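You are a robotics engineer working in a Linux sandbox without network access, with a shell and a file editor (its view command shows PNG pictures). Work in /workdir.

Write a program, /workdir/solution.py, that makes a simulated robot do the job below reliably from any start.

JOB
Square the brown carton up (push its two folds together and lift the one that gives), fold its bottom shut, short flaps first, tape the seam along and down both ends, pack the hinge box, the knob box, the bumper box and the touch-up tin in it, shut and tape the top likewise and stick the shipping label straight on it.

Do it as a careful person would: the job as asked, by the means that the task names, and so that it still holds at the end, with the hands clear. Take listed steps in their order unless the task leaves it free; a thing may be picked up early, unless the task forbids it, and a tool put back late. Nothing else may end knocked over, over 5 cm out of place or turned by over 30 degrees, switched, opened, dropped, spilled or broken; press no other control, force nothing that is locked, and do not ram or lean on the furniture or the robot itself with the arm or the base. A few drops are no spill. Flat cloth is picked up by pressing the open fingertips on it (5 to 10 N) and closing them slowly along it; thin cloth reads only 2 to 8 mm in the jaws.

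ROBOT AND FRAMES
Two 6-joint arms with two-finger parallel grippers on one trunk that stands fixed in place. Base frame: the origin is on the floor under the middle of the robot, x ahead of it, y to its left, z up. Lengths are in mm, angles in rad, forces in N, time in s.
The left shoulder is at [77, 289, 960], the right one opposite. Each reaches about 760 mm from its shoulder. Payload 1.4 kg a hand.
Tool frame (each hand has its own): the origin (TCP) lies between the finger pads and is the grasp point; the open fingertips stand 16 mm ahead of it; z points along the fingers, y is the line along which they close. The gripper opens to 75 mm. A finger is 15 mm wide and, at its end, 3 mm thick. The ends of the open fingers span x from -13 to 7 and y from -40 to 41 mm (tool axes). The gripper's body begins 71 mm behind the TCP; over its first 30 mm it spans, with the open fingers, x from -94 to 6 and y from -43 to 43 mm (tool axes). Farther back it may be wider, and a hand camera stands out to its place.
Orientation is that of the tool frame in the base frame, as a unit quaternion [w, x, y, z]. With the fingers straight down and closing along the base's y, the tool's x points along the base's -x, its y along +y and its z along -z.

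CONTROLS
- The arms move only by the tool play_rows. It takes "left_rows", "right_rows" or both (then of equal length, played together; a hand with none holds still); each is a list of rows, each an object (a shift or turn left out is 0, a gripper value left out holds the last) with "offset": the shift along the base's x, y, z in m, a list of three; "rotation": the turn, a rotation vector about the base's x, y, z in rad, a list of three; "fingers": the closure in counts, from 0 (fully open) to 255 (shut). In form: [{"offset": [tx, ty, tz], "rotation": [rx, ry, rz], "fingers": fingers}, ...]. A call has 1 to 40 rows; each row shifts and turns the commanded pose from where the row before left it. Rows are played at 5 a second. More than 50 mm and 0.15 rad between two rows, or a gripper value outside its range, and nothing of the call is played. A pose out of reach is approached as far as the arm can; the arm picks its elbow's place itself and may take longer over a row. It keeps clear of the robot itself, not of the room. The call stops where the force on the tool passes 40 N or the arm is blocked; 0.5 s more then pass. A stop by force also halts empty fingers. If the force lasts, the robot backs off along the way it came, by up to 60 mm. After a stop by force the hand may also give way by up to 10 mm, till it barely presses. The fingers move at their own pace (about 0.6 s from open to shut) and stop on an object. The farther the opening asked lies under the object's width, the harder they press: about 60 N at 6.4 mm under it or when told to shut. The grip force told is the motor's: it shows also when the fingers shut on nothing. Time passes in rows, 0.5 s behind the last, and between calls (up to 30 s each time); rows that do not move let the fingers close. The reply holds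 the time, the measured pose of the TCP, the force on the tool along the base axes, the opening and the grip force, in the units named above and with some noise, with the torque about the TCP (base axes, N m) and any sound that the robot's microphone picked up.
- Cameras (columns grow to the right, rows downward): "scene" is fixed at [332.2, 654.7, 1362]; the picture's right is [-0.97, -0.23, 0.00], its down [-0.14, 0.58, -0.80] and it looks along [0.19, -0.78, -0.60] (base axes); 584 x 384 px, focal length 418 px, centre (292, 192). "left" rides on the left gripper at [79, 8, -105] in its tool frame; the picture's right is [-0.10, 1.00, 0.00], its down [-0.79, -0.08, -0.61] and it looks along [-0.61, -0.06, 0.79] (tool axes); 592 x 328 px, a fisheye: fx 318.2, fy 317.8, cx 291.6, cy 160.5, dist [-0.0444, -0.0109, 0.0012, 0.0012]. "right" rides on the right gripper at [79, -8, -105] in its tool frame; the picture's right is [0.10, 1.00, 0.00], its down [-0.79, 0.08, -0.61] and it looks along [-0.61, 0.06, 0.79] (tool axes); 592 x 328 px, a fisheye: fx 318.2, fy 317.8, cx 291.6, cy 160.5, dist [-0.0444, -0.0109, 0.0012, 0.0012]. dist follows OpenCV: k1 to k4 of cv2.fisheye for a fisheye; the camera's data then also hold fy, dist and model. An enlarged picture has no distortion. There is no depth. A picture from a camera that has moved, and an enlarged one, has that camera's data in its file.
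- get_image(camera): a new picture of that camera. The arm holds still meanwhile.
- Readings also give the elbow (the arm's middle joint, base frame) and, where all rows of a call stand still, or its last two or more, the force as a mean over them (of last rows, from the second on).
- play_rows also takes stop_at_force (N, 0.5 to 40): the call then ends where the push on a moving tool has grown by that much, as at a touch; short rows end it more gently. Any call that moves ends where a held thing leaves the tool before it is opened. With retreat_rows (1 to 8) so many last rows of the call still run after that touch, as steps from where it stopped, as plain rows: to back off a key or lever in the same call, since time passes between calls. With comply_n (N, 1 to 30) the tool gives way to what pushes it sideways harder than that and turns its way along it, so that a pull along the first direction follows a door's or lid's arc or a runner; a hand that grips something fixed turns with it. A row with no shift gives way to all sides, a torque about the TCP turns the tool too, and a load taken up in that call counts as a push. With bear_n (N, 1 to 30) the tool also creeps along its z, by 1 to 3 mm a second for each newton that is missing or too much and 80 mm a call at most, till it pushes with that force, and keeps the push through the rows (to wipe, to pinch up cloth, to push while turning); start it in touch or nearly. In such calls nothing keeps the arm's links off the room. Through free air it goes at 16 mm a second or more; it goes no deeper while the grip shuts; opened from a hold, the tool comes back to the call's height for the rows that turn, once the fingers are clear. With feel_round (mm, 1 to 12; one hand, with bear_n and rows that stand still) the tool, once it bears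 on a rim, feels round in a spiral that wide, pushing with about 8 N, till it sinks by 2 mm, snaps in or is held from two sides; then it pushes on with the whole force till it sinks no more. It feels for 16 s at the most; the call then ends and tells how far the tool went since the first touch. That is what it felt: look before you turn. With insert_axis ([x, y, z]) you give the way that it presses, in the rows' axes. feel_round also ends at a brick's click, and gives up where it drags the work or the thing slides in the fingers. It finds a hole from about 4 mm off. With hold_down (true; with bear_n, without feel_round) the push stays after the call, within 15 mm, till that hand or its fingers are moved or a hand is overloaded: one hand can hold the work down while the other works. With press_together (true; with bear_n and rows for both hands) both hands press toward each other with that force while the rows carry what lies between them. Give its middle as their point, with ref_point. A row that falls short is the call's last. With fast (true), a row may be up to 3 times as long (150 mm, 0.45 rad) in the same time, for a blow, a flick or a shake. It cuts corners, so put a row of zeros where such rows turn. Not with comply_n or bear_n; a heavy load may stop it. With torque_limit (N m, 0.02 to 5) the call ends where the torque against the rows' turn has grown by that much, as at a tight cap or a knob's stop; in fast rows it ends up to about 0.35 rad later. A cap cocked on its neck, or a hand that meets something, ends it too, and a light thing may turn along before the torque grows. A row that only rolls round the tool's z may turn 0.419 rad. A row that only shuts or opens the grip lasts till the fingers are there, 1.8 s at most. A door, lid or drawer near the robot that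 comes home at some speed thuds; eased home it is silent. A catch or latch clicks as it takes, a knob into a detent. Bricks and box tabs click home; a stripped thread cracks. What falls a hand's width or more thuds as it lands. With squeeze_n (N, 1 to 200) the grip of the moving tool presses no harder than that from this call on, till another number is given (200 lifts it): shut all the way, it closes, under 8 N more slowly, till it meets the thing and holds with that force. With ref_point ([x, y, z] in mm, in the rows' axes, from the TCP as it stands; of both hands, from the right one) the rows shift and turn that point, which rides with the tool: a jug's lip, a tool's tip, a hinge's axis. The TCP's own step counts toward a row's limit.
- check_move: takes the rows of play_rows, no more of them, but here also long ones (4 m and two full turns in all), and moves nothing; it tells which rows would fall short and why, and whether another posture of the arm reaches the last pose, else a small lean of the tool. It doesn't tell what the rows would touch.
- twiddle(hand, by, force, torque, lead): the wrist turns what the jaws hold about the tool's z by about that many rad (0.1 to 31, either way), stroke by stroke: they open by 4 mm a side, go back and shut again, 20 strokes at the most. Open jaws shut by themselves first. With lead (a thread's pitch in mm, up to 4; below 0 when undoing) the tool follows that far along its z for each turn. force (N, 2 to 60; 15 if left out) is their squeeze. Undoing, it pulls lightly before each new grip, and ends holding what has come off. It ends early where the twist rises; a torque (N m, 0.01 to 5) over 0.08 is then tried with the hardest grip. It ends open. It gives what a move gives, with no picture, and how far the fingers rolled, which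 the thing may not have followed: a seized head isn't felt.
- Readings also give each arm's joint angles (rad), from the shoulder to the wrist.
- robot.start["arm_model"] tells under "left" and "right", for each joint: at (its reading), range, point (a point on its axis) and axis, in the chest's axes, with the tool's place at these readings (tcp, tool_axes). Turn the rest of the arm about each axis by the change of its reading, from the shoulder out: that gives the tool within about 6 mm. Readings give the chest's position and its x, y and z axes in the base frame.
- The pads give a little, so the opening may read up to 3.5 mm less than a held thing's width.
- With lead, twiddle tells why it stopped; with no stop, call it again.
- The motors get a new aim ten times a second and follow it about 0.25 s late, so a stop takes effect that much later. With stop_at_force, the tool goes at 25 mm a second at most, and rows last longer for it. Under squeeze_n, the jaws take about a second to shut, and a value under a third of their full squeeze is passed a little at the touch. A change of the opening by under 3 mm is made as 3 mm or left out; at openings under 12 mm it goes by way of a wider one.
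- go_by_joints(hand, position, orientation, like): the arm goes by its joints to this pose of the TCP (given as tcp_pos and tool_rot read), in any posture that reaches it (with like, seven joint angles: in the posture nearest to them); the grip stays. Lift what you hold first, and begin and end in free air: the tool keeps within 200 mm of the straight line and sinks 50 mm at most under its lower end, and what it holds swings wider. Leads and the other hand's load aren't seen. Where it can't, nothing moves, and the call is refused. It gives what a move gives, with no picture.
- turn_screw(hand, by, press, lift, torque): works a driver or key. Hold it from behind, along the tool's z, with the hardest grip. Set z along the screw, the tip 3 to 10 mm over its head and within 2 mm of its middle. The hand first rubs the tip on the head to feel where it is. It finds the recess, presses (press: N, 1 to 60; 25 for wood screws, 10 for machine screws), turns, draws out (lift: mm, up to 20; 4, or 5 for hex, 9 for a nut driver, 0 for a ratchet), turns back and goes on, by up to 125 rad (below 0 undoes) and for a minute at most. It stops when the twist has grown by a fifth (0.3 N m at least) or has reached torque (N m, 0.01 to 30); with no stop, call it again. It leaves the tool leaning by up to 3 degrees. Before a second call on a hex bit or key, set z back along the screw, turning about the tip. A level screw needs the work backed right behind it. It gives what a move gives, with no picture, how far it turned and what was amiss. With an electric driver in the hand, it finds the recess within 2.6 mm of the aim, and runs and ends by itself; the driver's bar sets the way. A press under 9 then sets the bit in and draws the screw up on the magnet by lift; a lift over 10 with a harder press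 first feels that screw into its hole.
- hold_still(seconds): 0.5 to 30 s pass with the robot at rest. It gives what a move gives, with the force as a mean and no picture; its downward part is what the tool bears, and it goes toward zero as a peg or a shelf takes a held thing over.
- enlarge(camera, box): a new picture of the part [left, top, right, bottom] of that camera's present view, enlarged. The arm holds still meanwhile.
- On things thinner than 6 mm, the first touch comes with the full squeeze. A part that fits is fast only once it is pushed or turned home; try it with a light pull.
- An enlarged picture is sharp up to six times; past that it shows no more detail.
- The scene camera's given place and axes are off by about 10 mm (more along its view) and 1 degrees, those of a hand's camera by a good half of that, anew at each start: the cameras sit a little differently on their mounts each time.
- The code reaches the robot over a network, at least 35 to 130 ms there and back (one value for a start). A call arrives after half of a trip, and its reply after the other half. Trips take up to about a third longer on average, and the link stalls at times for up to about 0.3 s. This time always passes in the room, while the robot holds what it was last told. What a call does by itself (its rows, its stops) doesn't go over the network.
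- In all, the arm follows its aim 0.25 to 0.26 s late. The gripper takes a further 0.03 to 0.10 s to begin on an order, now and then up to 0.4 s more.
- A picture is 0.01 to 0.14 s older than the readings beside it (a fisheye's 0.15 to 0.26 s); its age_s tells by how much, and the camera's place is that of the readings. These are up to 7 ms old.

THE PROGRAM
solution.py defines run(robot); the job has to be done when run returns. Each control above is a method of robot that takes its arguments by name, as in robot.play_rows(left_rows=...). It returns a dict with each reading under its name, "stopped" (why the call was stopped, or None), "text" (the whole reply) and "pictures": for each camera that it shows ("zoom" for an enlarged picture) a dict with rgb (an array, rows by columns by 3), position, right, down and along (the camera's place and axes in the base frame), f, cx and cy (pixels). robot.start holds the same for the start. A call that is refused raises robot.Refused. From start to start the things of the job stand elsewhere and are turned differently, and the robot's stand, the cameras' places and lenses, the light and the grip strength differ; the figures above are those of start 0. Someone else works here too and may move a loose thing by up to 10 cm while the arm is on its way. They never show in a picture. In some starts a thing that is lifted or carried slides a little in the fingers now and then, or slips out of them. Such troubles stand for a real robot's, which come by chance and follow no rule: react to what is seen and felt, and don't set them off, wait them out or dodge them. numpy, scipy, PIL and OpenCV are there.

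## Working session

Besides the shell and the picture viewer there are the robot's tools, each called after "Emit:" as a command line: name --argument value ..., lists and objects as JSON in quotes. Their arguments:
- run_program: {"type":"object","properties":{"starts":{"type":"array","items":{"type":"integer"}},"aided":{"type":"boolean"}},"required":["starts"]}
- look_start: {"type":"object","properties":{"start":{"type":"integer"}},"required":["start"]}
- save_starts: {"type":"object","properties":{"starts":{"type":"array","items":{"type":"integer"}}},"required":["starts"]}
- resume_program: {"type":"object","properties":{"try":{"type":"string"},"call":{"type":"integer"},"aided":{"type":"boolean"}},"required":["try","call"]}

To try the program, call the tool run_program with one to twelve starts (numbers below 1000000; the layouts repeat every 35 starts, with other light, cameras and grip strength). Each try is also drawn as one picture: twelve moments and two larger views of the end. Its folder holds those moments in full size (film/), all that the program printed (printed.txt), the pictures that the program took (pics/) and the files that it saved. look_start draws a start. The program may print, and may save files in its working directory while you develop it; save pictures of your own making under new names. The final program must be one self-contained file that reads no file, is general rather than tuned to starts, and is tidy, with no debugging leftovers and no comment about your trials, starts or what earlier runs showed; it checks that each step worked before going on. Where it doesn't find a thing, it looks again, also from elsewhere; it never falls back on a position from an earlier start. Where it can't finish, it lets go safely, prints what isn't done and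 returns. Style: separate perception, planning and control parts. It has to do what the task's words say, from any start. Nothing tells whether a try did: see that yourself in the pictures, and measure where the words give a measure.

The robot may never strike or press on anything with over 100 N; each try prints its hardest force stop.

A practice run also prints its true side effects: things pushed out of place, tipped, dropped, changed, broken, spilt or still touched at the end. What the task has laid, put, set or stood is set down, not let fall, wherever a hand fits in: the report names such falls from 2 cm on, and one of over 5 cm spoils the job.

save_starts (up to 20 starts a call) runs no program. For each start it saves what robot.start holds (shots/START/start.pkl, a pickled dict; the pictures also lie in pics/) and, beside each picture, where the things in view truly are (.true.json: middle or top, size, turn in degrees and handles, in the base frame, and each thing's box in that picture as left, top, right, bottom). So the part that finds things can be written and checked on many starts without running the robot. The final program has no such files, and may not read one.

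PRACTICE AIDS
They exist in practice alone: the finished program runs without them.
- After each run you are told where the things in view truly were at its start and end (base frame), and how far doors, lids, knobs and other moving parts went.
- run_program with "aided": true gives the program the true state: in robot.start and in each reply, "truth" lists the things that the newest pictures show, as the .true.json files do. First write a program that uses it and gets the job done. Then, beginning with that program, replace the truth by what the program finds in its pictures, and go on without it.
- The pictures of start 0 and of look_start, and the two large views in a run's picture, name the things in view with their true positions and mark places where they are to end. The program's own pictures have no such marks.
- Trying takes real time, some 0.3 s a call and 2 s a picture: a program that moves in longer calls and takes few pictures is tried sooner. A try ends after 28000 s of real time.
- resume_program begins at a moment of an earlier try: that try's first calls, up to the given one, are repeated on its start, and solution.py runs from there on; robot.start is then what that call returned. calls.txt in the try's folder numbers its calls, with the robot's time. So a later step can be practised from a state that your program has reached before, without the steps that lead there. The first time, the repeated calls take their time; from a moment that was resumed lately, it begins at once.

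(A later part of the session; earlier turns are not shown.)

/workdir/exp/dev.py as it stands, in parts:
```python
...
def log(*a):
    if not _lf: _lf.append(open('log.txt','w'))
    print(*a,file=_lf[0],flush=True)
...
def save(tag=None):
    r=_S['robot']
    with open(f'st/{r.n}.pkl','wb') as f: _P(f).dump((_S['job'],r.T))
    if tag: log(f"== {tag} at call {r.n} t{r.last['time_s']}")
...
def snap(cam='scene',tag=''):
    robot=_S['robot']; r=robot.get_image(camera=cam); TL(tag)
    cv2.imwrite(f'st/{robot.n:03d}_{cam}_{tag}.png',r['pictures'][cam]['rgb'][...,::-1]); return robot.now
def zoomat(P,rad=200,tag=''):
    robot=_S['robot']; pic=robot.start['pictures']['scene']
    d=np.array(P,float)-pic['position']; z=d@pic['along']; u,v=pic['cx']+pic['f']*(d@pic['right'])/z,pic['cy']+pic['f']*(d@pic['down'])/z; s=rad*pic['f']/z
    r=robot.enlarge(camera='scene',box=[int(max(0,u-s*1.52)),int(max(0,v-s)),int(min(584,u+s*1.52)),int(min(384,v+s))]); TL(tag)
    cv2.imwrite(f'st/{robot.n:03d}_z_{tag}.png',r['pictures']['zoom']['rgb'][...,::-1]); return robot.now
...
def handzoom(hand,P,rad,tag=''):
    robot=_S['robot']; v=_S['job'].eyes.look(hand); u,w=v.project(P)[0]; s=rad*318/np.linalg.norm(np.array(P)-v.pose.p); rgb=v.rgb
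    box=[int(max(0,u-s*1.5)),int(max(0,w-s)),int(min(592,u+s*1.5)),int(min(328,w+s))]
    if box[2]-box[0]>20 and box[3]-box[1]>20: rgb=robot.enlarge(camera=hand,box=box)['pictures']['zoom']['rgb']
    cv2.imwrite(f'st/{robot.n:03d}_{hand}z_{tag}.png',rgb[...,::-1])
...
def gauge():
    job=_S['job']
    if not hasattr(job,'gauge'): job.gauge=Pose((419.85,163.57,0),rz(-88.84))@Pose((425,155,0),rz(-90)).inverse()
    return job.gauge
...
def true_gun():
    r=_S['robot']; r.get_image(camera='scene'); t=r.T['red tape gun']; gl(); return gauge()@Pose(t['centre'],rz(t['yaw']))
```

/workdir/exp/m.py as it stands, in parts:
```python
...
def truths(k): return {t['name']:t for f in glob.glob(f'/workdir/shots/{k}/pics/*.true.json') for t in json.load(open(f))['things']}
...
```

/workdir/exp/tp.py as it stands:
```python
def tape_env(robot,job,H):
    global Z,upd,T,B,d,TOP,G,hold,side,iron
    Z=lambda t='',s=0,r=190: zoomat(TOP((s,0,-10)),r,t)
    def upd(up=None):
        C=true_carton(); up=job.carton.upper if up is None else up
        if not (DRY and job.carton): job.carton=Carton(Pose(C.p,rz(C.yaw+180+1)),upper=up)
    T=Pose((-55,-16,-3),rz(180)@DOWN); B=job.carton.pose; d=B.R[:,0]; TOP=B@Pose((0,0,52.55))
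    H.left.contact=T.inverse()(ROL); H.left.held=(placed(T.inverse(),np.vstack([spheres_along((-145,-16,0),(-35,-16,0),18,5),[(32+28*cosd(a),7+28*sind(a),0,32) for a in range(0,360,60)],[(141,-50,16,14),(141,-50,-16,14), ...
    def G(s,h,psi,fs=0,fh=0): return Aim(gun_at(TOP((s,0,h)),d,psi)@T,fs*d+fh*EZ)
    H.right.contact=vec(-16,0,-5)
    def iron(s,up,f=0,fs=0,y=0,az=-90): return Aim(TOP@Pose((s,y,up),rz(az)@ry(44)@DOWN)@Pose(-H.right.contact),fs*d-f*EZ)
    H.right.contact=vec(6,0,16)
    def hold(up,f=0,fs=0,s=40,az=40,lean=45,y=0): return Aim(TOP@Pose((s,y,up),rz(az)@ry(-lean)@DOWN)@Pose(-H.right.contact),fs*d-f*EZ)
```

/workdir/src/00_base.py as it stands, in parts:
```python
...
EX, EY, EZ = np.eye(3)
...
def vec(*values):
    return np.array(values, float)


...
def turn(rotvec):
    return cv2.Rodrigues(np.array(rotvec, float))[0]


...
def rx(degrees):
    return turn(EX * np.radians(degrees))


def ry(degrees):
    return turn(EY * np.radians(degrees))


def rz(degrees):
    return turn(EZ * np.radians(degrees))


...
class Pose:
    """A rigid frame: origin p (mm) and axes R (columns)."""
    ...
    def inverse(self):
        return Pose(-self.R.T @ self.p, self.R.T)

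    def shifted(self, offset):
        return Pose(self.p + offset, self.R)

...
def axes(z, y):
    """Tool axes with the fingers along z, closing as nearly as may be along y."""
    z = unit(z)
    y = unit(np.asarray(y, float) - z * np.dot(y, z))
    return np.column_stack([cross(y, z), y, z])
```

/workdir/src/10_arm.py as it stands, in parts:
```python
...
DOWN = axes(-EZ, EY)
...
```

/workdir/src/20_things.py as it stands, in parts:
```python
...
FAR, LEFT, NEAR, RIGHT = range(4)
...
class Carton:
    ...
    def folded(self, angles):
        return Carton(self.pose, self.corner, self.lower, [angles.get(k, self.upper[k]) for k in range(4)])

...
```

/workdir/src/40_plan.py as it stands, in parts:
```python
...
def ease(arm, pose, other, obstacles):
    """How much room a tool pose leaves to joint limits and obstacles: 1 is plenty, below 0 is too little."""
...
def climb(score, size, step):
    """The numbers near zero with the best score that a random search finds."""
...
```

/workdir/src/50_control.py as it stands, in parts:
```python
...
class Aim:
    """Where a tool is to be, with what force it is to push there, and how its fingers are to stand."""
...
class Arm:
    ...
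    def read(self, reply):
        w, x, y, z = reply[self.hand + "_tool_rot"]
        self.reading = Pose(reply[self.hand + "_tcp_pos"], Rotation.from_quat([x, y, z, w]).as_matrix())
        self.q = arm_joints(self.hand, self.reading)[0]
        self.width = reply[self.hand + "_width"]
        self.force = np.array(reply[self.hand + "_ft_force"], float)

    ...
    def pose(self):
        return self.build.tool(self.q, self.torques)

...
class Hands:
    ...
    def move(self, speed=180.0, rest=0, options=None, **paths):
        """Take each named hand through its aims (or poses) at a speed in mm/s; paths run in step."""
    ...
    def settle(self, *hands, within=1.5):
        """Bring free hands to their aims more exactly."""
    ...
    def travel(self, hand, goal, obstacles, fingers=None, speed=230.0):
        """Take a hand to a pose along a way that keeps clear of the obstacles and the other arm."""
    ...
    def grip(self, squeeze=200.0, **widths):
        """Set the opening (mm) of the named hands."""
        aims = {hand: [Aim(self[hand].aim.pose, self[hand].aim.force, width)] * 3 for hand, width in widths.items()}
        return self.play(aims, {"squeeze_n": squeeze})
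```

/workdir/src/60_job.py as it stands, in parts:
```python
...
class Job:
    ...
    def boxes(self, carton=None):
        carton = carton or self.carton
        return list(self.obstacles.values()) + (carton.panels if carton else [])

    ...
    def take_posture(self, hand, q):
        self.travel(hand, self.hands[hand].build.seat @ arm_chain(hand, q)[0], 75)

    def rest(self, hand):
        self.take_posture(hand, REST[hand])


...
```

Emit:
resume_program --try "046_start8" --call 273 --aided true

```text
start 8: the program ran to its end; ended at 561 s after 16 calls; force stops 0; side effects: none; picture: runs/047_start8/film.png
truly, at the start (base frame, mm): brown carton middle [425.0, 155.0, 742.0], turned -90.0 degrees; hinge box middle [325.0, -199.0, 762.0], turned -158.0 degrees; brown carton inside top [380.0, 155.0, 828.0], turned -90.0 degrees; knob box middle [343.0, -383.0, 765.0], turned -12.0 degrees; bumper box middle [368.0, -297.0, 754.0], turned 104.0 degrees; touch-up tin middle [454.0, -314.0, 758.0], turned -143.0 degrees; shipping label middle [615.0, -260.0, 815.0], turned -90.0 degrees; brown carton front bottom flap middle [331.0, 155.0, 742.0], turned to 0.0 degrees (shut 90.0, open 0.0); brown carton left bottom flap middle [335.0, 190.0, 749.0], turned to 0.0 degrees (shut 90.0, open 0.0); brown carton back bottom flap middle [331.0, -15.0, 752.0], turned to 0.0 degrees (shut 90.0, open 0.0); brown carton left wall middle [425.0, 190.0, 749.0], turned to 2.0 degrees (shut 90.0, open 0.0); brown carton back wall middle [425.0, -15.0, 752.0], turned to 178.0 degrees (shut 90.0, open 0.0); brown carton front top flap middle [519.0, 155.0, 742.0], turned to 0.0 degrees (shut 90.0, open 0.0); brown carton left top flap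 middle [515.0, 190.0, 749.0], turned to 0.0 degrees (shut 90.0, open 0.0); brown carton back top flap middle [519.0, -15.0, 752.0], turned to 0.0 degrees (shut 90.0, open 0.0); red tape gun middle [444.0, 402.0, 769.0], turned 5.0 degrees
truly, at the end (base frame, mm): brown carton middle [334.0, 46.0, 876.0], turned -93.0 degrees; hinge box middle [325.0, -199.0, 762.0], turned -158.0 degrees; brown carton inside top [421.0, 42.0, 921.0], turned -93.0 degrees; knob box middle [343.0, -383.0, 765.0], turned -12.0 degrees; bumper box middle [368.0, -297.0, 754.0], turned 104.0 degrees; touch-up tin middle [454.0, -314.0, 758.0], turned -143.0 degrees; shipping label middle [615.0, -260.0, 815.0], turned -90.0 degrees; brown carton left wall middle [426.0, 167.0, 876.0], turned to 92.1 degrees (shut 90.0, open 0.0); brown carton left bottom flap middle [426.0, 124.0, 920.0], turned to 94.5 degrees (shut 90.0, open 0.0); red tape gun middle [383.0, 410.0, 769.0], turned -56.0 degrees; brown carton right wall middle [415.0, -77.0, 876.0], turned to 92.1 degrees (shut 90.0, open 0.0); brown carton right bottom flap middle [415.0, -34.0, 920.0], turned to 94.7 degrees (shut 90.0, open 0.0); brown carton front bottom flap middle [377.0, 44.0, 927.0], turned to 90.3 degrees (shut 90.0, open 0.0); brown carton left top flap middle [426.0, 167.0, 787.0], turned to -0.0 degrees (shut 90.0, open 0.0); green profile block middle [370.0, -500.0, 761.0], turned -90.0 degrees; brown carton back bottom flap middle [464.0, 46.0, 927.0], turned to 90.3 degrees (shut 90.0, open 0.0)
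truly, parts that move: brown carton front bottom flap turns from 90 (shut) to 0 (open) degrees: 0 at the start, 0 to 90.3 on the way, 90.3 at the end; brown carton left bottom flap turns from 90 (shut) to 0 (open) degrees: 0 at the start, 0 to 94.6 on the way, 94.5 at the end; brown carton back bottom flap turns from 90 (shut) to 0 (open) degrees: 0 at the start, 0 to 90.4 on the way, 90.3 at the end; brown carton left wall turns from 90 (shut) to 0 (open) degrees: 2 at the start, 2 to 92.1 on the way, 92.1 at the end; brown carton back wall turns from 90 (shut) to 0 (open) degrees: 178 at the start, 87.9 to 178 on the way, 87.9 at the end; brown carton front top flap turns from 90 (shut) to 0 (open) degrees: 0 at the start, 0 to 0.4 on the way, 0.2 at the end; brown carton left top flap turns from 90 (shut) to 0 (open) degrees: 0 at the start, 0 to 0 on the way, -0 at the end; brown carton back top flap turns from 90 (shut) to 0 (open) degrees: 0 at the start, 0 to 1 on the way, 0.8 at the end
```

```bash
cd /workdir && W=130 ./last 'T#|STOP|TEXT|==|ERR|  C|gun|Fail' 2 0.8
```

```text
runs/047_start8/
```

View /workdir/v/a.png

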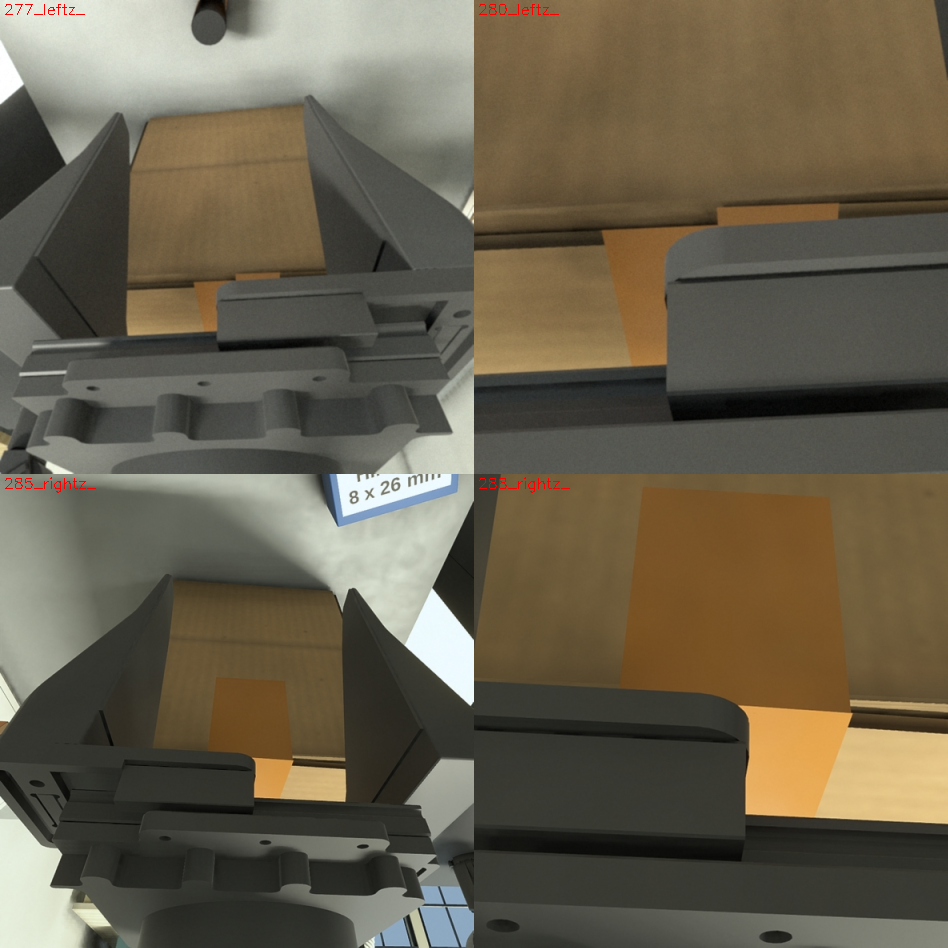

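```bash
cd /workdir && cat >> exp/tp.py <<'E'
def RL(H): 
    p=TOP.inverse()(H.left.pose(H.left.contact)); log('  R',p,TOP.R.T@H.left.push); return p
E
{ cat exp/tp.py; cat <<'E'
def main(robot,job,H):
    tape_env(robot,job,H); job.carton=job.carton.folded({NEAR:90,FAR:90})
    h2=lambda up,f=0,fs=0,y=-63: hold(up,f,fs,-20,65,52,y)
    H.move(left=[G(0,12,65,0,-8),G(60,12,35,0,-6)],speed=60,rest=2); RL(H)
    H.move(left=G(85,12,35,0,-4),speed=40,rest=2); p=RL(H); save('along'); s=85+118-p[0]
    for k in range(8):
        H.move(left=G(s,12,35,0,-4),speed=40,rest=1); p=RL(H)
        if p[2]<4: break
        s+=5
    h=min(p[2],-10)
    H.move(left=G(139,h,35,-5,0),right=h2(0,14,3),speed=30,rest=1); RL(H)
    H.move(left=G(139,-40,35,-5,0),speed=30,rest=2); RL(H)
    H.move(left=G(139,-70,35,-5,0),speed=30,rest=2); RL(H); save('down')
    H.move(left=G(139,-70,52,-5,0),speed=30,rest=2); RL(H)
    H.move(left=G(144,-70,62,-6,0),speed=30,rest=2); RL(H)
    H.move(left=G(175,-70,62),right=h2(0,14,0),speed=30,rest=2); Z(); save('off')
    H.move(right=[h2(0),h2(30,y=-80)],speed=80); job.rest('right')
    G2=Pose((330,450,769),rz(-55))@Pose((50,16,0))
    job.travel('left',(G2@T).shifted((0,0,100))); H.settle('left'); H.move(left=G2@T,speed=50); H.left.load=(vec(0,0,0),0); H.left.held=(); H.grip(left=60); H.move(left=(G2@T).shifted((0,0,90))); true_gun(); save('parked')
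    job.travel('left',TOP@Pose((185,90,0),rz(-120)@ry(10)@DOWN),75); handzoom('left',TOP((124,0,-40)),90)
E
} > exp/e31.py; ./mk e31 045_start8 224
```

```text
TIGHT (250, 'left') -0.26 0.36 1.19 0.24 1.79 1.73 -1.19 [530. 197. 929.]
GAPS {} GUARD {}
dry ok, rows 207
```

```bash
cd /workdir && cat >> src/40_plan.py <<'E'
def vantage(arm, target, offset, other, obstacles):
    """A tool pose whose camera sees a target above the fingertips, from about an offset away."""
    sight = Pose(arm.build.mount.p, ry(-22))

    def pose(numbers):
        away = turn(numbers[:3]) @ offset
        return Pose(target + away, axes(-away, EY) @ turn(4 * numbers[3] * EZ)) @ sight.inverse()

    def score(numbers):
        return ease(arm, pose(numbers), other, obstacles) - 3 * np.linalg.norm(numbers[:3]) ** 2

    return pose(climb(score, 4, 0.6)[0])


E
python3 - <<'E'
s=open('/workdir/exp/e31.py').read()
s=s.replace("TOP@Pose((185,90,0),rz(-120)@ry(10)@DOWN)","vantage(H.left,TOP((124,0,-40)),TOP.R@vec(120,250,100),H.right.spheres,job.boxes())")
open('/workdir/exp/e31.py','w').write(s)
E
./mk e31 045_start8 224
```

```text
GAPS {} GUARD {}
dry ok, rows 208
```

Emit:
resume_program --try "045_start8" --call 224 --aided true

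```text
start 8: the program ran to its end; ended at 507 s after 27 calls; force stops 0; side effects: none; picture: runs/048_start8/film.png
truly, at the start (base frame, mm): brown carton middle [425.0, 155.0, 742.0], turned -90.0 degrees; hinge box middle [325.0, -199.0, 762.0], turned -158.0 degrees; brown carton inside top [380.0, 155.0, 828.0], turned -90.0 degrees; knob box middle [343.0, -383.0, 765.0], turned -12.0 degrees; bumper box middle [368.0, -297.0, 754.0], turned 104.0 degrees; touch-up tin middle [454.0, -314.0, 758.0], turned -143.0 degrees; shipping label middle [615.0, -260.0, 815.0], turned -90.0 degrees; brown carton front bottom flap middle [331.0, 155.0, 742.0], turned to 0.0 degrees (shut 90.0, open 0.0); brown carton left bottom flap middle [335.0, 190.0, 749.0], turned to 0.0 degrees (shut 90.0, open 0.0); brown carton back bottom flap middle [331.0, -15.0, 752.0], turned to 0.0 degrees (shut 90.0, open 0.0); brown carton left wall middle [425.0, 190.0, 749.0], turned to 2.0 degrees (shut 90.0, open 0.0); brown carton back wall middle [425.0, -15.0, 752.0], turned to 178.0 degrees (shut 90.0, open 0.0); brown carton front top flap middle [519.0, 155.0, 742.0], turned to 0.0 degrees (shut 90.0, open 0.0); brown carton left top flap middle [515.0, 190.0, 749.0], turned to 0.0 degrees (shut 90.0, open 0.0); brown carton back top flap middle [519.0, -15.0, 752.0], turned to 0.0 degrees (shut 90.0, open 0.0); red tape gun middle [444.0, 402.0, 769.0], turned 5.0 degrees
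truly, at the end (base frame, mm): brown carton middle [376.0, 90.0, 876.0], turned -151.0 degrees; hinge box middle [325.0, -199.0, 762.0], turned -158.0 degrees; brown carton inside top [418.0, 14.0, 921.0], turned -151.0 degrees; knob box middle [343.0, -383.0, 765.0], turned -12.0 degrees; bumper box middle [368.0, -297.0, 754.0], turned 104.0 degrees; touch-up tin middle [454.0, -314.0, 758.0], turned -143.0 degrees; shipping label middle [615.0, -260.0, 815.0], turned -90.0 degrees; brown carton left wall middle [527.0, 75.0, 876.0], turned to 92.1 degrees (shut 90.0, open 0.0); brown carton left bottom flap middle [490.0, 53.0, 920.0], turned to 94.6 degrees (shut 90.0, open 0.0); brown carton front bottom flap middle [397.0, 53.0, 927.0], turned to 90.3 degrees (shut 90.0, open 0.0); brown carton left top flap middle [527.0, 75.0, 787.0], turned to -0.0 degrees (shut 90.0, open 0.0); brown carton back bottom flap middle [444.0, -21.0, 927.0], turned to 90.4 degrees (shut 90.0, open 0.0); brown carton front top flap middle [376.0, 90.0, 783.0], turned to 0.5 degrees (shut 90.0, open 0.0); red tape gun middle [384.0, 409.0, 769.0], turned -56.0 degrees; brown carton right bottom flap middle [351.0, -21.0, 920.0], turned to 94.8 degrees (shut 90.0, open 0.0); brown carton back wall middle [465.0, -59.0, 876.0], turned to 87.9 degrees (shut 90.0, open 0.0)
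truly, parts that move: brown carton front bottom flap turns from 90 (shut) to 0 (open) degrees: 0 at the start, 0 to 90.4 on the way, 90.3 at the end; brown carton left bottom flap turns from 90 (shut) to 0 (open) degrees: 0 at the start, 0 to 94.6 on the way, 94.6 at the end; brown carton back bottom flap turns from 90 (shut) to 0 (open) degrees: 0 at the start, 0 to 90.4 on the way, 90.4 at the end; brown carton left wall turns from 90 (shut) to 0 (open) degrees: 2 at the start, 2 to 92.1 on the way, 92.1 at the end; brown carton back wall turns from 90 (shut) to 0 (open) degrees: 178 at the start, 87.9 to 178 on the way, 87.9 at the end; brown carton front top flap turns from 90 (shut) to 0 (open) degrees: 0 at the start, 0 to 0.5 on the way, 0.5 at the end; brown carton left top flap turns from 90 (shut) to 0 (open) degrees: 0 at the start, 0 to 0 on the way, -0 at the end; brown carton back top flap turns from 90 (shut) to 0 (open) degrees: 0 at the start, 0 to 1.2 on the way, 0.9 at the end
```

```bash
cd /workdir && W=130 ./last '  R|STOP|TEXT|==|ERR|  C|gun|Fail' 2 0.8
```

```text
runs/048_start8/
  TEXT 225 heard: rip, rip, rip, rip
  R [65.4 -3.9  8.8] [ 0.2 -0.4 -5.7]
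  R [89.6 -4.4  8.5] [ 0.1 -0.1 -3.8]
== along at call 226 t459.2
  R [119.9  -2.9   8.2] [-0.2 -0.5 -4. ]
  R [122.   -2.6   8.7] [ 0.1 -0.4 -3.9]
  R [139.9   0.3  -9.8] [-0.8 -1.1 -0.7]
  R [139.   -1.  -17.7] [-4.9  0.1  1.3]
  TEXT 231 heard: snap, rip
  R [140.6   0.5 -45.5] [-5.  -0.4  0.5]
  R [140.1   0.7 -75.6] [-5.  -0.4  0.5]
== down at call 232 t468.5
  R [141.1  -3.3 -64.1] [-4.9 -0.  -2.3]
  R [148.7  -5.4 -53.7] [-5.6 -0.9 -4.2]
== off at call 236 t476.9
  TEXT 239 heard: snap
   gun [384.0, 409.0, 769.0] -56.0 0 [[317.0, 477.0, 769.0]]
== parked at call 247 t498.4
```

View /workdir/v/a.png

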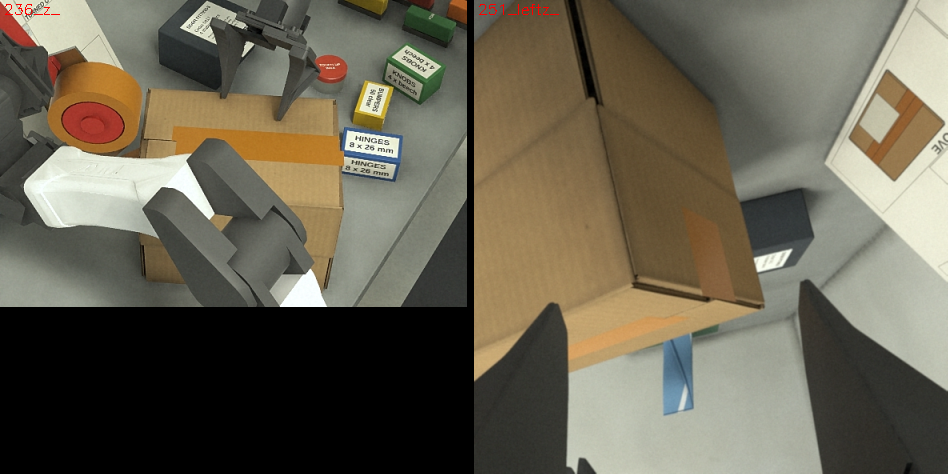

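```bash
cd /workdir && { cat exp/tp.py; cat <<'E'
def main(robot,job,H):
    tape_env(robot,job,H); job.carton=job.carton.folded({NEAR:90,FAR:90})
    h2=lambda up,f=0,fs=0,y=-63: hold(up,f,fs,-20,65,52,y)
    def M(*a,v=50,**k): H.move(left=list(a),speed=v,rest=1,**k); return RL(H)
    M(G(-40,12,45,0,-8))
    M(G(-40,12,45,0,-2),G(-5,12,45,0,-2),G(-5,12,45,0,-8)); log('gap35')
    M(G(5,12,45,0,-8),G(5,12,45,0,-2),G(60,12,45,0,-2),G(60,12,45,0,-8)); log('gap55')
    M(G(80,12,45,0,-8)); M(G(50,12,45,0,-8)); log('back')
    p=M(G(90,12,42,0,-7)); s=90+114-p[0]
    p=M(G(s,12,42,0,-7)); save('along')
    p=M(G(s,12,42,0,-2),G(s+20,12,42,0,-2),G(s+26,-5,42,0,0),G(s+26,-8,42,-2,0))
    h=-8-12-p[2]
    M(G(139,h,42,-2,0)); M(G(139,h,42,-7,0),right=h2(0,14,4))
    p=M(G(139,h-55,42,-7,0)); save('down')
    for psi in (50,56,62,68): M(G(139+max(0,psi-52)*.6,h-55-(psi-42)*1.3,psi,-6,0))
    M(G(185,-85,68),right=h2(0,14,0)); Z(); save('off')
    H.move(right=[h2(0),h2(30,y=-80)],speed=80); job.rest('right')
    G2=Pose((330,450,769),rz(-55))@Pose((50,16,0))
    job.travel('left',(G2@T).shifted((0,0,100))); H.settle('left'); H.move(left=G2@T,speed=50); H.left.load=(vec(0,0,0),0); H.left.held=(); H.grip(left=60); H.move(left=(G2@T).shifted((0,0,90))); Z(r=130); save('parked')
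    job.travel('left',vantage(H.left,TOP((124,0,-20)),TOP.R@vec(100,170,130),H.right.spheres,job.boxes()),75); handzoom('left',TOP((124,0,-20)),70)
E
} > exp/e32.py; ./mk e32 045_start8 224
```

```text
GAPS {} GUARD {}
dry ok, rows 186
```

Emit:
resume_program --try "045_start8" --call 224

```text
start 8: the program ran to its end; ended at 508 s after 32 calls; force stops 0; side effects: none; picture: runs/049_start8/film.png
truly, at the start (base frame, mm): brown carton middle [425.0, 155.0, 742.0], turned -90.0 degrees; hinge box middle [325.0, -199.0, 762.0], turned -158.0 degrees; brown carton inside top [380.0, 155.0, 828.0], turned -90.0 degrees; knob box middle [343.0, -383.0, 765.0], turned -12.0 degrees; bumper box middle [368.0, -297.0, 754.0], turned 104.0 degrees; touch-up tin middle [454.0, -314.0, 758.0], turned -143.0 degrees; shipping label middle [615.0, -260.0, 815.0], turned -90.0 degrees; brown carton front bottom flap middle [331.0, 155.0, 742.0], turned to 0.0 degrees (shut 90.0, open 0.0); brown carton left bottom flap middle [335.0, 190.0, 749.0], turned to 0.0 degrees (shut 90.0, open 0.0); brown carton back bottom flap middle [331.0, -15.0, 752.0], turned to 0.0 degrees (shut 90.0, open 0.0); brown carton left wall middle [425.0, 190.0, 749.0], turned to 2.0 degrees (shut 90.0, open 0.0); brown carton back wall middle [425.0, -15.0, 752.0], turned to 178.0 degrees (shut 90.0, open 0.0); brown carton front top flap middle [519.0, 155.0, 742.0], turned to 0.0 degrees (shut 90.0, open 0.0); brown carton left top flap middle [515.0, 190.0, 749.0], turned to 0.0 degrees (shut 90.0, open 0.0); brown carton back top flap middle [519.0, -15.0, 752.0], turned to 0.0 degrees (shut 90.0, open 0.0); red tape gun middle [444.0, 402.0, 769.0], turned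 5.0 degrees
truly, at the end (base frame, mm): brown carton middle [370.0, 88.0, 876.0], turned -150.0 degrees; hinge box middle [325.0, -199.0, 762.0], turned -158.0 degrees; brown carton inside top [414.0, 13.0, 921.0], turned -150.0 degrees; knob box middle [343.0, -383.0, 765.0], turned -12.0 degrees; bumper box middle [368.0, -297.0, 754.0], turned 104.0 degrees; touch-up tin middle [454.0, -314.0, 758.0], turned -143.0 degrees; shipping label middle [615.0, -260.0, 815.0], turned -90.0 degrees; brown carton left wall middle [522.0, 75.0, 876.0], turned to 92.1 degrees (shut 90.0, open 0.0); brown carton left bottom flap middle [485.0, 52.0, 920.0], turned to 94.6 degrees (shut 90.0, open 0.0); brown carton front bottom flap middle [392.0, 51.0, 927.0], turned to 90.3 degrees (shut 90.0, open 0.0); brown carton left top flap middle [522.0, 75.0, 787.0], turned to -0.0 degrees (shut 90.0, open 0.0); brown carton back bottom flap middle [441.0, -22.0, 927.0], turned to 90.4 degrees (shut 90.0, open 0.0); brown carton front top flap middle [370.0, 88.0, 783.0], turned to 0.0 degrees (shut 90.0, open 0.0); brown carton back wall middle [462.0, -59.0, 876.0], turned to 87.9 degrees (shut 90.0, open 0.0); brown carton right bottom flap middle [347.0, -23.0, 920.0], turned to 94.8 degrees (shut 90.0, open 0.0); red tape gun middle [383.0, 409.0, 769.0], turned -56.0 degrees
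truly, parts that move: brown carton front bottom flap turns from 90 (shut) to 0 (open) degrees: 0 at the start, 0 to 90.4 on the way, 90.3 at the end; brown carton left bottom flap turns from 90 (shut) to 0 (open) degrees: 0 at the start, 0 to 94.6 on the way, 94.6 at the end; brown carton back bottom flap turns from 90 (shut) to 0 (open) degrees: 0 at the start, 0 to 90.4 on the way, 90.4 at the end; brown carton left wall turns from 90 (shut) to 0 (open) degrees: 2 at the start, 2 to 92.1 on the way, 92.1 at the end; brown carton back wall turns from 90 (shut) to 0 (open) degrees: 178 at the start, 87.9 to 178 on the way, 87.9 at the end; brown carton front top flap turns from 90 (shut) to 0 (open) degrees: 0 at the start, 0 to 0.5 on the way, 0 at the end; brown carton left top flap turns from 90 (shut) to 0 (open) degrees: 0 at the start, 0 to 0 on the way, -0 at the end; brown carton back top flap turns from 90 (shut) to 0 (open) degrees: 0 at the start, 0 to 1.4 on the way, 1.4 at the end
```

```bash
cd /workdir && W=130 ./last '  R|STOP|TEXT|==|ERR|^gap|^back|Fail' 3 0.7
```

```text
runs/049_start8/
  TEXT 225 heard: rip
  R [-35.9  -3.7   9.8] [ 0.2 -0.7 -7.4]
  TEXT 226 heard: rip
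  R [ 1.3 -3.8 10. ] [ 0.  -0.8 -7.6]
gap35
  TEXT 227 heard: snap, rip
  R [70.4 -3.5  9.7] [-0.2 -1.3 -8.2]
gap55
  TEXT 228 heard: rip
  R [83.1 -0.6  9.3] [ 0.2 -1.4 -7.7]
  TEXT 229 heard: rip
  R [61.5 -4.5 11. ] [-0.3 -1.  -8. ]
back
  TEXT 230 heard: rip
  R [91.7 -1.8  8.9] [ 0.3 -0.8 -6.6]
  TEXT 231 heard: rip
  R [113.2  -1.2   9. ] [ 0.4 -0.8 -6.6]
== along at call 231 t467.1
  R [140.4  -0.2 -14.7] [-2.1 -0.3  0.9]
  R [139.3   0.4  -9.8] [-2.1 -0.5  0.3]
  TEXT 234 heard: rip
  R [139.7  -0.2  -9. ] [-7.  -0.2  0.2]
  TEXT 235 heard: rip
  R [136.1   1.6 -66.1] [-6.6 -0.2  0.4]
== down at call 235 t473.4
  R [135.6   1.  -69.9] [-5.6 -0.4 -1.6]
  R [141.3   0.4 -68.2] [-5.8 -1.2 -3.5]
  R [149.8  -3.7 -64.5] [-5.5 -2.  -5.9]
  R [156.8  -8.6 -60.4] [-4.9 -2.8 -7.7]
  R [192.9  -2.8 -86.4] [-0.4 -0.4 -0. ]
== off at call 241 t480.8
  TEXT 244 heard: snap
== parked at call 252 t502.8
```

View /workdir/v/a.png

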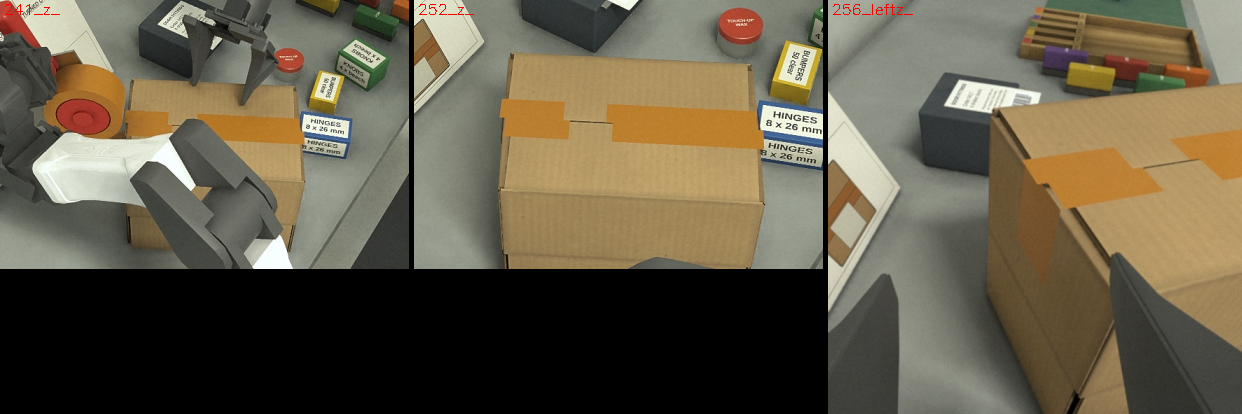

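```bash
cd /workdir && sed -n 233,245p runs/049_start8/calls.txt | tr '\n' ';'; echo; sed -n 225,240p runs/048_start8/calls.txt | tr '\n' ';'
```

```text
233 470.2 s play_rows;234 471.4 s play_rows;235 473.4 s play_rows;236 475.0 s play_rows;237 476.4 s play_rows;238 477.8 s play_rows;239 479.2 s play_rows;240 480.8 s play_rows;241 480.8 s enlarge;242 482.7 s play_rows;243 486.6 s play_rows;244 493.5 s play_rows;245 494.6 s hold_still;
225 457.4 s play_rows;226 459.2 s play_rows;227 460.8 s play_rows;228 461.8 s play_rows;229 462.8 s play_rows;230 464.6 s play_rows;231 466.6 s play_rows;232 468.5 s play_rows;233 472.1 s play_rows;234 474.7 s play_rows;235 476.9 s play_rows;236 477.0 s enlarge;237 478.9 s play_rows;238 482.9 s play_rows;239 489.1 s play_rows;240 490.2 s hold_still;
```

```bash
cd /workdir && cat > exp/t.py <<'E'
exec(open('/workdir/exp/m.py').read())
T=truths(8)
for n,t in T.items():
    if 'carton' not in n or 'inside' in n: print({k:v for k,v in t.items() if k!='box'})
print(set(n for k in range(35) for n in truths(k) if 'carton' not in n))
E
python3 exp/t.py
```

```text
{'name': 'hinge box', 'centre': [325.0, -199.0, 762.0], 'size': [85.0, 52.0, 45.0], 'yaw': -158.0, 'tilt': 0, 'foot_top_z': [740.0, 785.0]}
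{'name': 'brown carton inside', 'top': [380.0, 155.0, 828.0], 'size': [228.0, 158.0], 'yaw': -90.0}
{'name': 'knob box', 'centre': [343.0, -383.0, 765.0], 'size': [75.0, 52.0, 50.0], 'yaw': -12.0, 'tilt': 0, 'foot_top_z': [740.0, 790.0]}
{'name': 'bumper box', 'centre': [368.0, -297.0, 754.0], 'size': [70.0, 45.0, 28.0], 'yaw': 104.0, 'tilt': 0, 'foot_top_z': [740.0, 768.0]}
{'name': 'touch-up tin', 'centre': [454.0, -314.0, 758.0], 'size': [54.0, 54.0, 36.0], 'yaw': -143.0, 'tilt': 0, 'foot_top_z': [740.0, 776.0]}
{'name': 'shipping label', 'centre': [615.0, -260.0, 815.0], 'size': [76.0, 114.0, 0.0], 'yaw': -90.0, 'tilt': 0, 'foot_top_z': [814.0, 816.0]}
{'name': 'red tape gun', 'centre': [444.0, 402.0, 769.0], 'size': [307.0, 125.0, 58.0], 'yaw': 5.0, 'tilt': 0, 'foot_top_z': [740.0, 798.0], 'handles': [[352.0, 377.0, 769.0]]}
{'purple profile block', 'hinge box', 'knob box', 'yellow profile block', 'label feeder', 'green profile block', 'touch-up tin', 'red tape gun', 'red profile block', 'shipping label', 'wooden kit tray', 'bumper box', 'orange profile block'}
```

```bash
cd /workdir && cat > exp/t.py <<'E'
exec(open('/workdir/exp/m.py').read())
for k in range(35):
    T=truths(k)
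    if 'label feeder' in T and 'shipping label' in T:
        f,l=T['label feeder'],T['shipping label']; print(k,f['size'],f['yaw'],l['yaw'],rz(-l['yaw']-90)@(vec(*l['centre'])-f['centre']))
E
python3 exp/t.py | head -4; { cat exp/tp.py; cat <<'E'
def main(robot,job,H):
    tape_env(robot,job,H); H.left.held=(); H.right.contact=vec(0,0,8)
    def lab(tag=''):
        t=robot.now.get('shipping label'); log('  L',tag,t and (t['centre'],t['size'],t['yaw'],t['tilt']))
    job.take_posture('left',(-1.2,-0.25,1.75,1.3,1.4,-0.3))
    L=gauge()@Pose((615,-260,815)); R=ry(22)@rx(90)@ry(-90)@DOWN
    def at(F,x,z=0,y=0): return F@Pose((x,y,z),R)@Pose(-H.right.contact)
    job.travel('right',at(L,-110,40),30); H.move(right=at(L,-75)); H.settle('right'); handzoom('right',L((-40,0,0)),70)
    H.move(right=at(L,-45),speed=50); H.settle('right'); save('over'); H.grip(right=0); handzoom('right',L((-40,0,0)),70); lab()
    H.move(right=at(L,-75,5),speed=30,rest=2); zoomat(L((-60,0,0)),110); lab()
    H.move(right=at(L,-140,40),speed=40,rest=2); zoomat(L((-60,0,0)),110); lab()
    H.move(right=at(L,-150,170),speed=80,rest=2); zoomat(L((-110,0,160)),110); lab(); snap('right'); save('lifted')
E
} > exp/e33.py; ./mk e33 049_start8 256
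```

```text
12 [120.0, 118.0, 75.0] -90.0 -90.0 [-26.   0.  38.]
26 [120.0, 118.0, 75.0] -62.0 -62.0 [-25.06  -0.27  38.  ]
29 [120.0, 118.0, 75.0] -70.0 -70.0 [-26.57   0.09  38.  ]
30 [120.0, 118.0, 75.0] -56.0 -56.0 [-26.63  -0.13  38.  ]
GAPS {} GUARD {}
dry ok, rows 88
```

```bash
cd /workdir && sed -i 's/at(L,-45)/at(L,-47)/' exp/e33.py && ./mk e33 049_start8 256
```

```text
GAPS {} GUARD {}
dry ok, rows 87
```

Emit:
resume_program --try "049_start8" --call 256 --aided true

```text
start 8: the program ran to its end; ended at 538 s after 25 calls; force stops 0; side effects: parcel label is still touched; picture: runs/050_start8/film.png
truly, at the start (base frame, mm): brown carton middle [425.0, 155.0, 742.0], turned -90.0 degrees; hinge box middle [325.0, -199.0, 762.0], turned -158.0 degrees; brown carton inside top [380.0, 155.0, 828.0], turned -90.0 degrees; knob box middle [343.0, -383.0, 765.0], turned -12.0 degrees; bumper box middle [368.0, -297.0, 754.0], turned 104.0 degrees; touch-up tin middle [454.0, -314.0, 758.0], turned -143.0 degrees; shipping label middle [615.0, -260.0, 815.0], turned -90.0 degrees; brown carton front bottom flap middle [331.0, 155.0, 742.0], turned to 0.0 degrees (shut 90.0, open 0.0); brown carton left bottom flap middle [335.0, 190.0, 749.0], turned to 0.0 degrees (shut 90.0, open 0.0); brown carton back bottom flap middle [331.0, -15.0, 752.0], turned to 0.0 degrees (shut 90.0, open 0.0); brown carton left wall middle [425.0, 190.0, 749.0], turned to 2.0 degrees (shut 90.0, open 0.0); brown carton back wall middle [425.0, -15.0, 752.0], turned to 178.0 degrees (shut 90.0, open 0.0); brown carton front top flap middle [519.0, 155.0, 742.0], turned to 0.0 degrees (shut 90.0, open 0.0); brown carton left top flap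 middle [515.0, 190.0, 749.0], turned to 0.0 degrees (shut 90.0, open 0.0); brown carton back top flap middle [519.0, -15.0, 752.0], turned to 0.0 degrees (shut 90.0, open 0.0); red tape gun middle [444.0, 402.0, 769.0], turned 5.0 degrees
truly, at the end (base frame, mm): brown carton middle [370.0, 88.0, 876.0], turned -150.0 degrees; hinge box middle [325.0, -199.0, 762.0], turned -158.0 degrees; brown carton inside top [414.0, 13.0, 921.0], turned -150.0 degrees; knob box middle [343.0, -383.0, 765.0], turned -12.0 degrees; bumper box middle [368.0, -297.0, 754.0], turned 104.0 degrees; touch-up tin middle [454.0, -314.0, 758.0], turned -143.0 degrees; shipping label middle [506.0, -259.0, 961.0], turned -90.0 degrees; brown carton back wall middle [462.0, -59.0, 876.0], turned to 87.9 degrees (shut 90.0, open 0.0); brown carton back bottom flap middle [441.0, -22.0, 927.0], turned to 90.4 degrees (shut 90.0, open 0.0); brown carton right bottom flap middle [347.0, -23.0, 920.0], turned to 94.8 degrees (shut 90.0, open 0.0); label feeder middle [641.0, -260.0, 777.0], turned -90.0 degrees; brown carton right wall middle [311.0, -46.0, 876.0], turned to 92.1 degrees (shut 90.0, open 0.0); brown carton left bottom flap middle [485.0, 52.0, 920.0], turned to 94.6 degrees (shut 90.0, open 0.0); brown carton front bottom flap middle [392.0, 51.0, 927.0], turned to 90.3 degrees (shut 90.0, open 0.0); brown carton right top flap middle [310.0, -46.0, 787.0], turned to -0.0 degrees (shut 90.0, open 0.0); yellow profile block middle [490.0, -500.0, 761.0], turned -90.0 degrees
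truly, parts that move: brown carton front bottom flap turns from 90 (shut) to 0 (open) degrees: 0 at the start, 0 to 90.4 on the way, 90.3 at the end; brown carton left bottom flap turns from 90 (shut) to 0 (open) degrees: 0 at the start, 0 to 94.6 on the way, 94.6 at the end; brown carton back bottom flap turns from 90 (shut) to 0 (open) degrees: 0 at the start, 0 to 90.4 on the way, 90.4 at the end; brown carton left wall turns from 90 (shut) to 0 (open) degrees: 2 at the start, 2 to 92.1 on the way, 92.1 at the end; brown carton back wall turns from 90 (shut) to 0 (open) degrees: 178 at the start, 87.9 to 178 on the way, 87.9 at the end; brown carton front top flap turns from 90 (shut) to 0 (open) degrees: 0 at the start, 0 to 0.5 on the way, 0 at the end; brown carton left top flap turns from 90 (shut) to 0 (open) degrees: 0 at the start, 0 to 0 on the way, -0 at the end; brown carton back top flap turns from 90 (shut) to 0 (open) degrees: 0 at the start, 0 to 1.4 on the way, 1.4 at the end
```

```bash
cd /workdir && W=130 ./last ' r aim|  L |STOP|TEXT|==|ERR|Fail' 3 0.7
```

```text
runs/050_start8/
#258 t516.3 r aim [ 508.2 -249.7  855. ] err [-0.8  0.2 -4.4] [-0.2  0.8  0. ] P [-2.2 -0.4  1.4] w 29.9
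#259 t517.3 r aim [ 543.2 -249.   815. ] err [-3.6 -0.  -6.4] [ 0.1  1.1 -0.1] P [0.  0.  0.3] w 29.9
#261 t519.4 r aim [ 543.2 -249.   815. ] err [0.4 0.5 2.6] [ 0.1 -0.6  0. ] P [ 0.8  0.1 -0.9] w 29.9
#262 t520.4 r aim [ 543.2 -249.   815. ] err [1.2 0.5 3.4] [-0.  -0.7  0.1] P [ 0.8  0.1 -0.9] w 29.9
#263 t521.4 r aim [ 543.2 -249.   815. ] err [-1.   0.6 -6.5] [-0.3  0.7  0.1] P [-2.5 -0.5  1.6] w 29.9
#267 t523.8 r aim [ 571.2 -248.4  815. ] err [ 0.4  1.1 -0.7] [-0.2 -0.2  0.3] P [-0.8 -0.3  0.1] w 29.9
#269 t525.9 r aim [ 571.2 -248.4  815. ] err [ 0.3  0.5 -3.6] [-0.   0.5  0.1] P [-2.  -0.4  1. ] w 29.9
#270 t527.0 r aim [ 571.2 -248.4  815. ] err [-0.2 -0.6  0.4] [-0.1  0.2 -0.2] P [-0.8  0.   0.2] w 29.9
== over at call 270 t527.0
#271 t528.4 r aim [ 571.2 -248.4  815. ] err [ 1.2 -0.  13. ] [ 0.6 -2.  -0.5] P [ 5.3  1.1 -3.9] w 0.3
  L  ([616.0, -260.0, 822.0], [76.0, 114.0, 0.0], -90.0, 0)
#275 t531.6 r aim [ 543.2 -249.   820. ] err [-1.3  0.6 -0.9] [ 0.5  0.1 -0.6] P [-0.3  0.1 -0.3] w 0.3
  L  ([582.0, -260.0, 824.0], [76.0, 114.0, 0.0], -90.0, 31)
#277 t534.7 r aim [ 478.2 -250.3  855. ] err [-1.4  1.6 -1.5] [ 0.5  0.3 -0.5] P [-0.8  0.   0.1] w 0.3
  L  ([512.0, -259.0, 822.0], [76.0, 114.0, 0.0], -90.0, 39)
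#279 t537.6 r aim [ 468.2 -250.5  985. ] err [-0.7  1.4  4. ] [ 0.6 -0.4 -0.5] P [ 0.4  0.2 -0.7] w 0.3
  L  ([505.0, -259.0, 961.0], [76.0, 114.0, 0.0], -90.0, 36)
== lifted at call 281 t537.6
```

View /workdir/v/a.png

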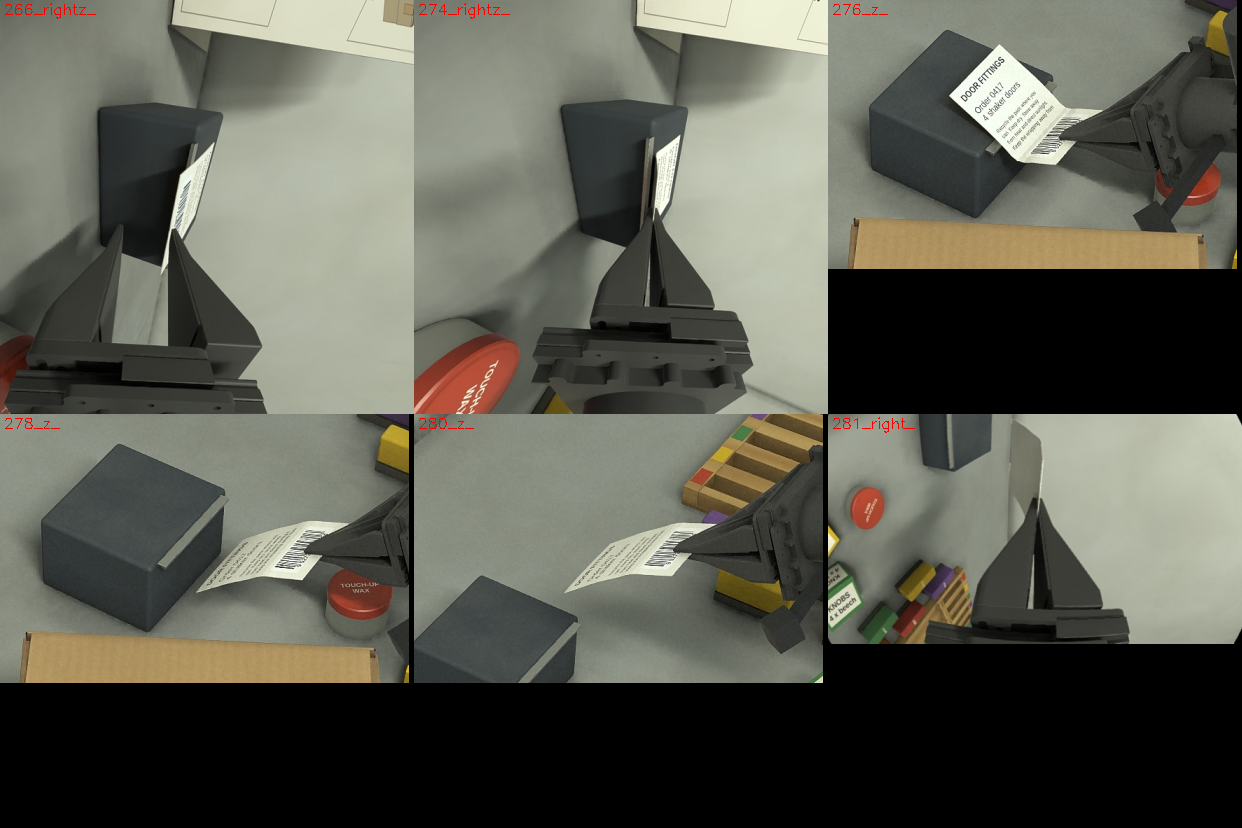

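```bash
cd /workdir && { cat exp/tp.py; cat <<'E'
def main(robot,job,H):
    tape_env(robot,job,H); upd(); tape_env(robot,job,H); H.left.held=(); H.right.contact=vec(0,0,8); H.left.contact=vec(3,0,16)
    def lab(tag=''):
        t=robot.now.get('shipping label'); log('  L',tag,t and (TOP.inverse()(gauge()(t['centre'])),t['yaw']+1.16+90-TOP.yaw,t['tilt']))
    def at(x,z,tilt=22): return TOP@Pose((x,-44,z),ry(tilt)@rx(90)@ry(-90)@DOWN)@Pose(-H.right.contact)
    def pr(x,z,f=0): return Aim(TOP@Pose((x,-44,z),rz(-45)@ry(-15)@DOWN)@Pose(-H.left.contact),-f*EZ)
    def Y(): zoomat(TOP((-20,-44,20)),100); lab()
    job.travel('right',at(-21,110)); H.settle('right'); Y()
    H.move(right=at(-21,62),speed=40,rest=2); Y()
    H.move(right=[at(-36,40),at(-45,16)],speed=40,rest=2); Y()
    H.move(right=[at(-47,9)],speed=40,rest=2); Y(); save('laid')
    job.travel('left',pr(30,30).pose,0); H.move(left=[pr(30,0),pr(30,0,8)],speed=40,rest=2); Y()
    H.grip(right=10); H.move(right=[at(-80,16)],speed=40,rest=2); Y(); H.move(right=[at(-120,60)]); Y()
    H.move(left=[pr(30,0),pr(30,10),pr(-42,15),pr(-42,0),pr(-42,0,8)],speed=40,rest=2);  H.move(left=[pr(-42,0),pr(-42,40)],speed=60); job.take_posture('left',(-1.2,-0.25,1.75,1.3,1.4,-0.3)); Y()
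E
} > exp/e34.py; ./mk e34 050_start8 281
```

```text
TIGHT (291, 'left') -0.07 0.64 1.07 0.24 1.61 1.66 0.39 [465.   3. 975.]
TIGHT (292, 'left') -0.06 0.64 1.08 0.24 1.60 1.66 0.39 [465.   3. 967.]
TIGHT (299, 'left') -0.04 0.64 1.10 0.24 1.58 1.66 0.39 [465.   3. 955.]
TIGHT (300, 'left') -0.04 0.78 0.94 0.42 1.57 1.69 0.52 [403. -34. 985.]
TIGHT (301, 'left') -0.03 0.74 0.91 0.45 1.56 1.69 0.50 [415. -16. 990.]
GAPS {} GUARD {}
dry ok, rows 125
```

```bash
cd /workdir && sed -i 's/rz(-45)@ry(-15)/rz(-70)@ry(-30)/' exp/e34.py && ./mk e34 050_start8 281
```

```text
GAPS {} GUARD {}
dry ok, rows 118
```

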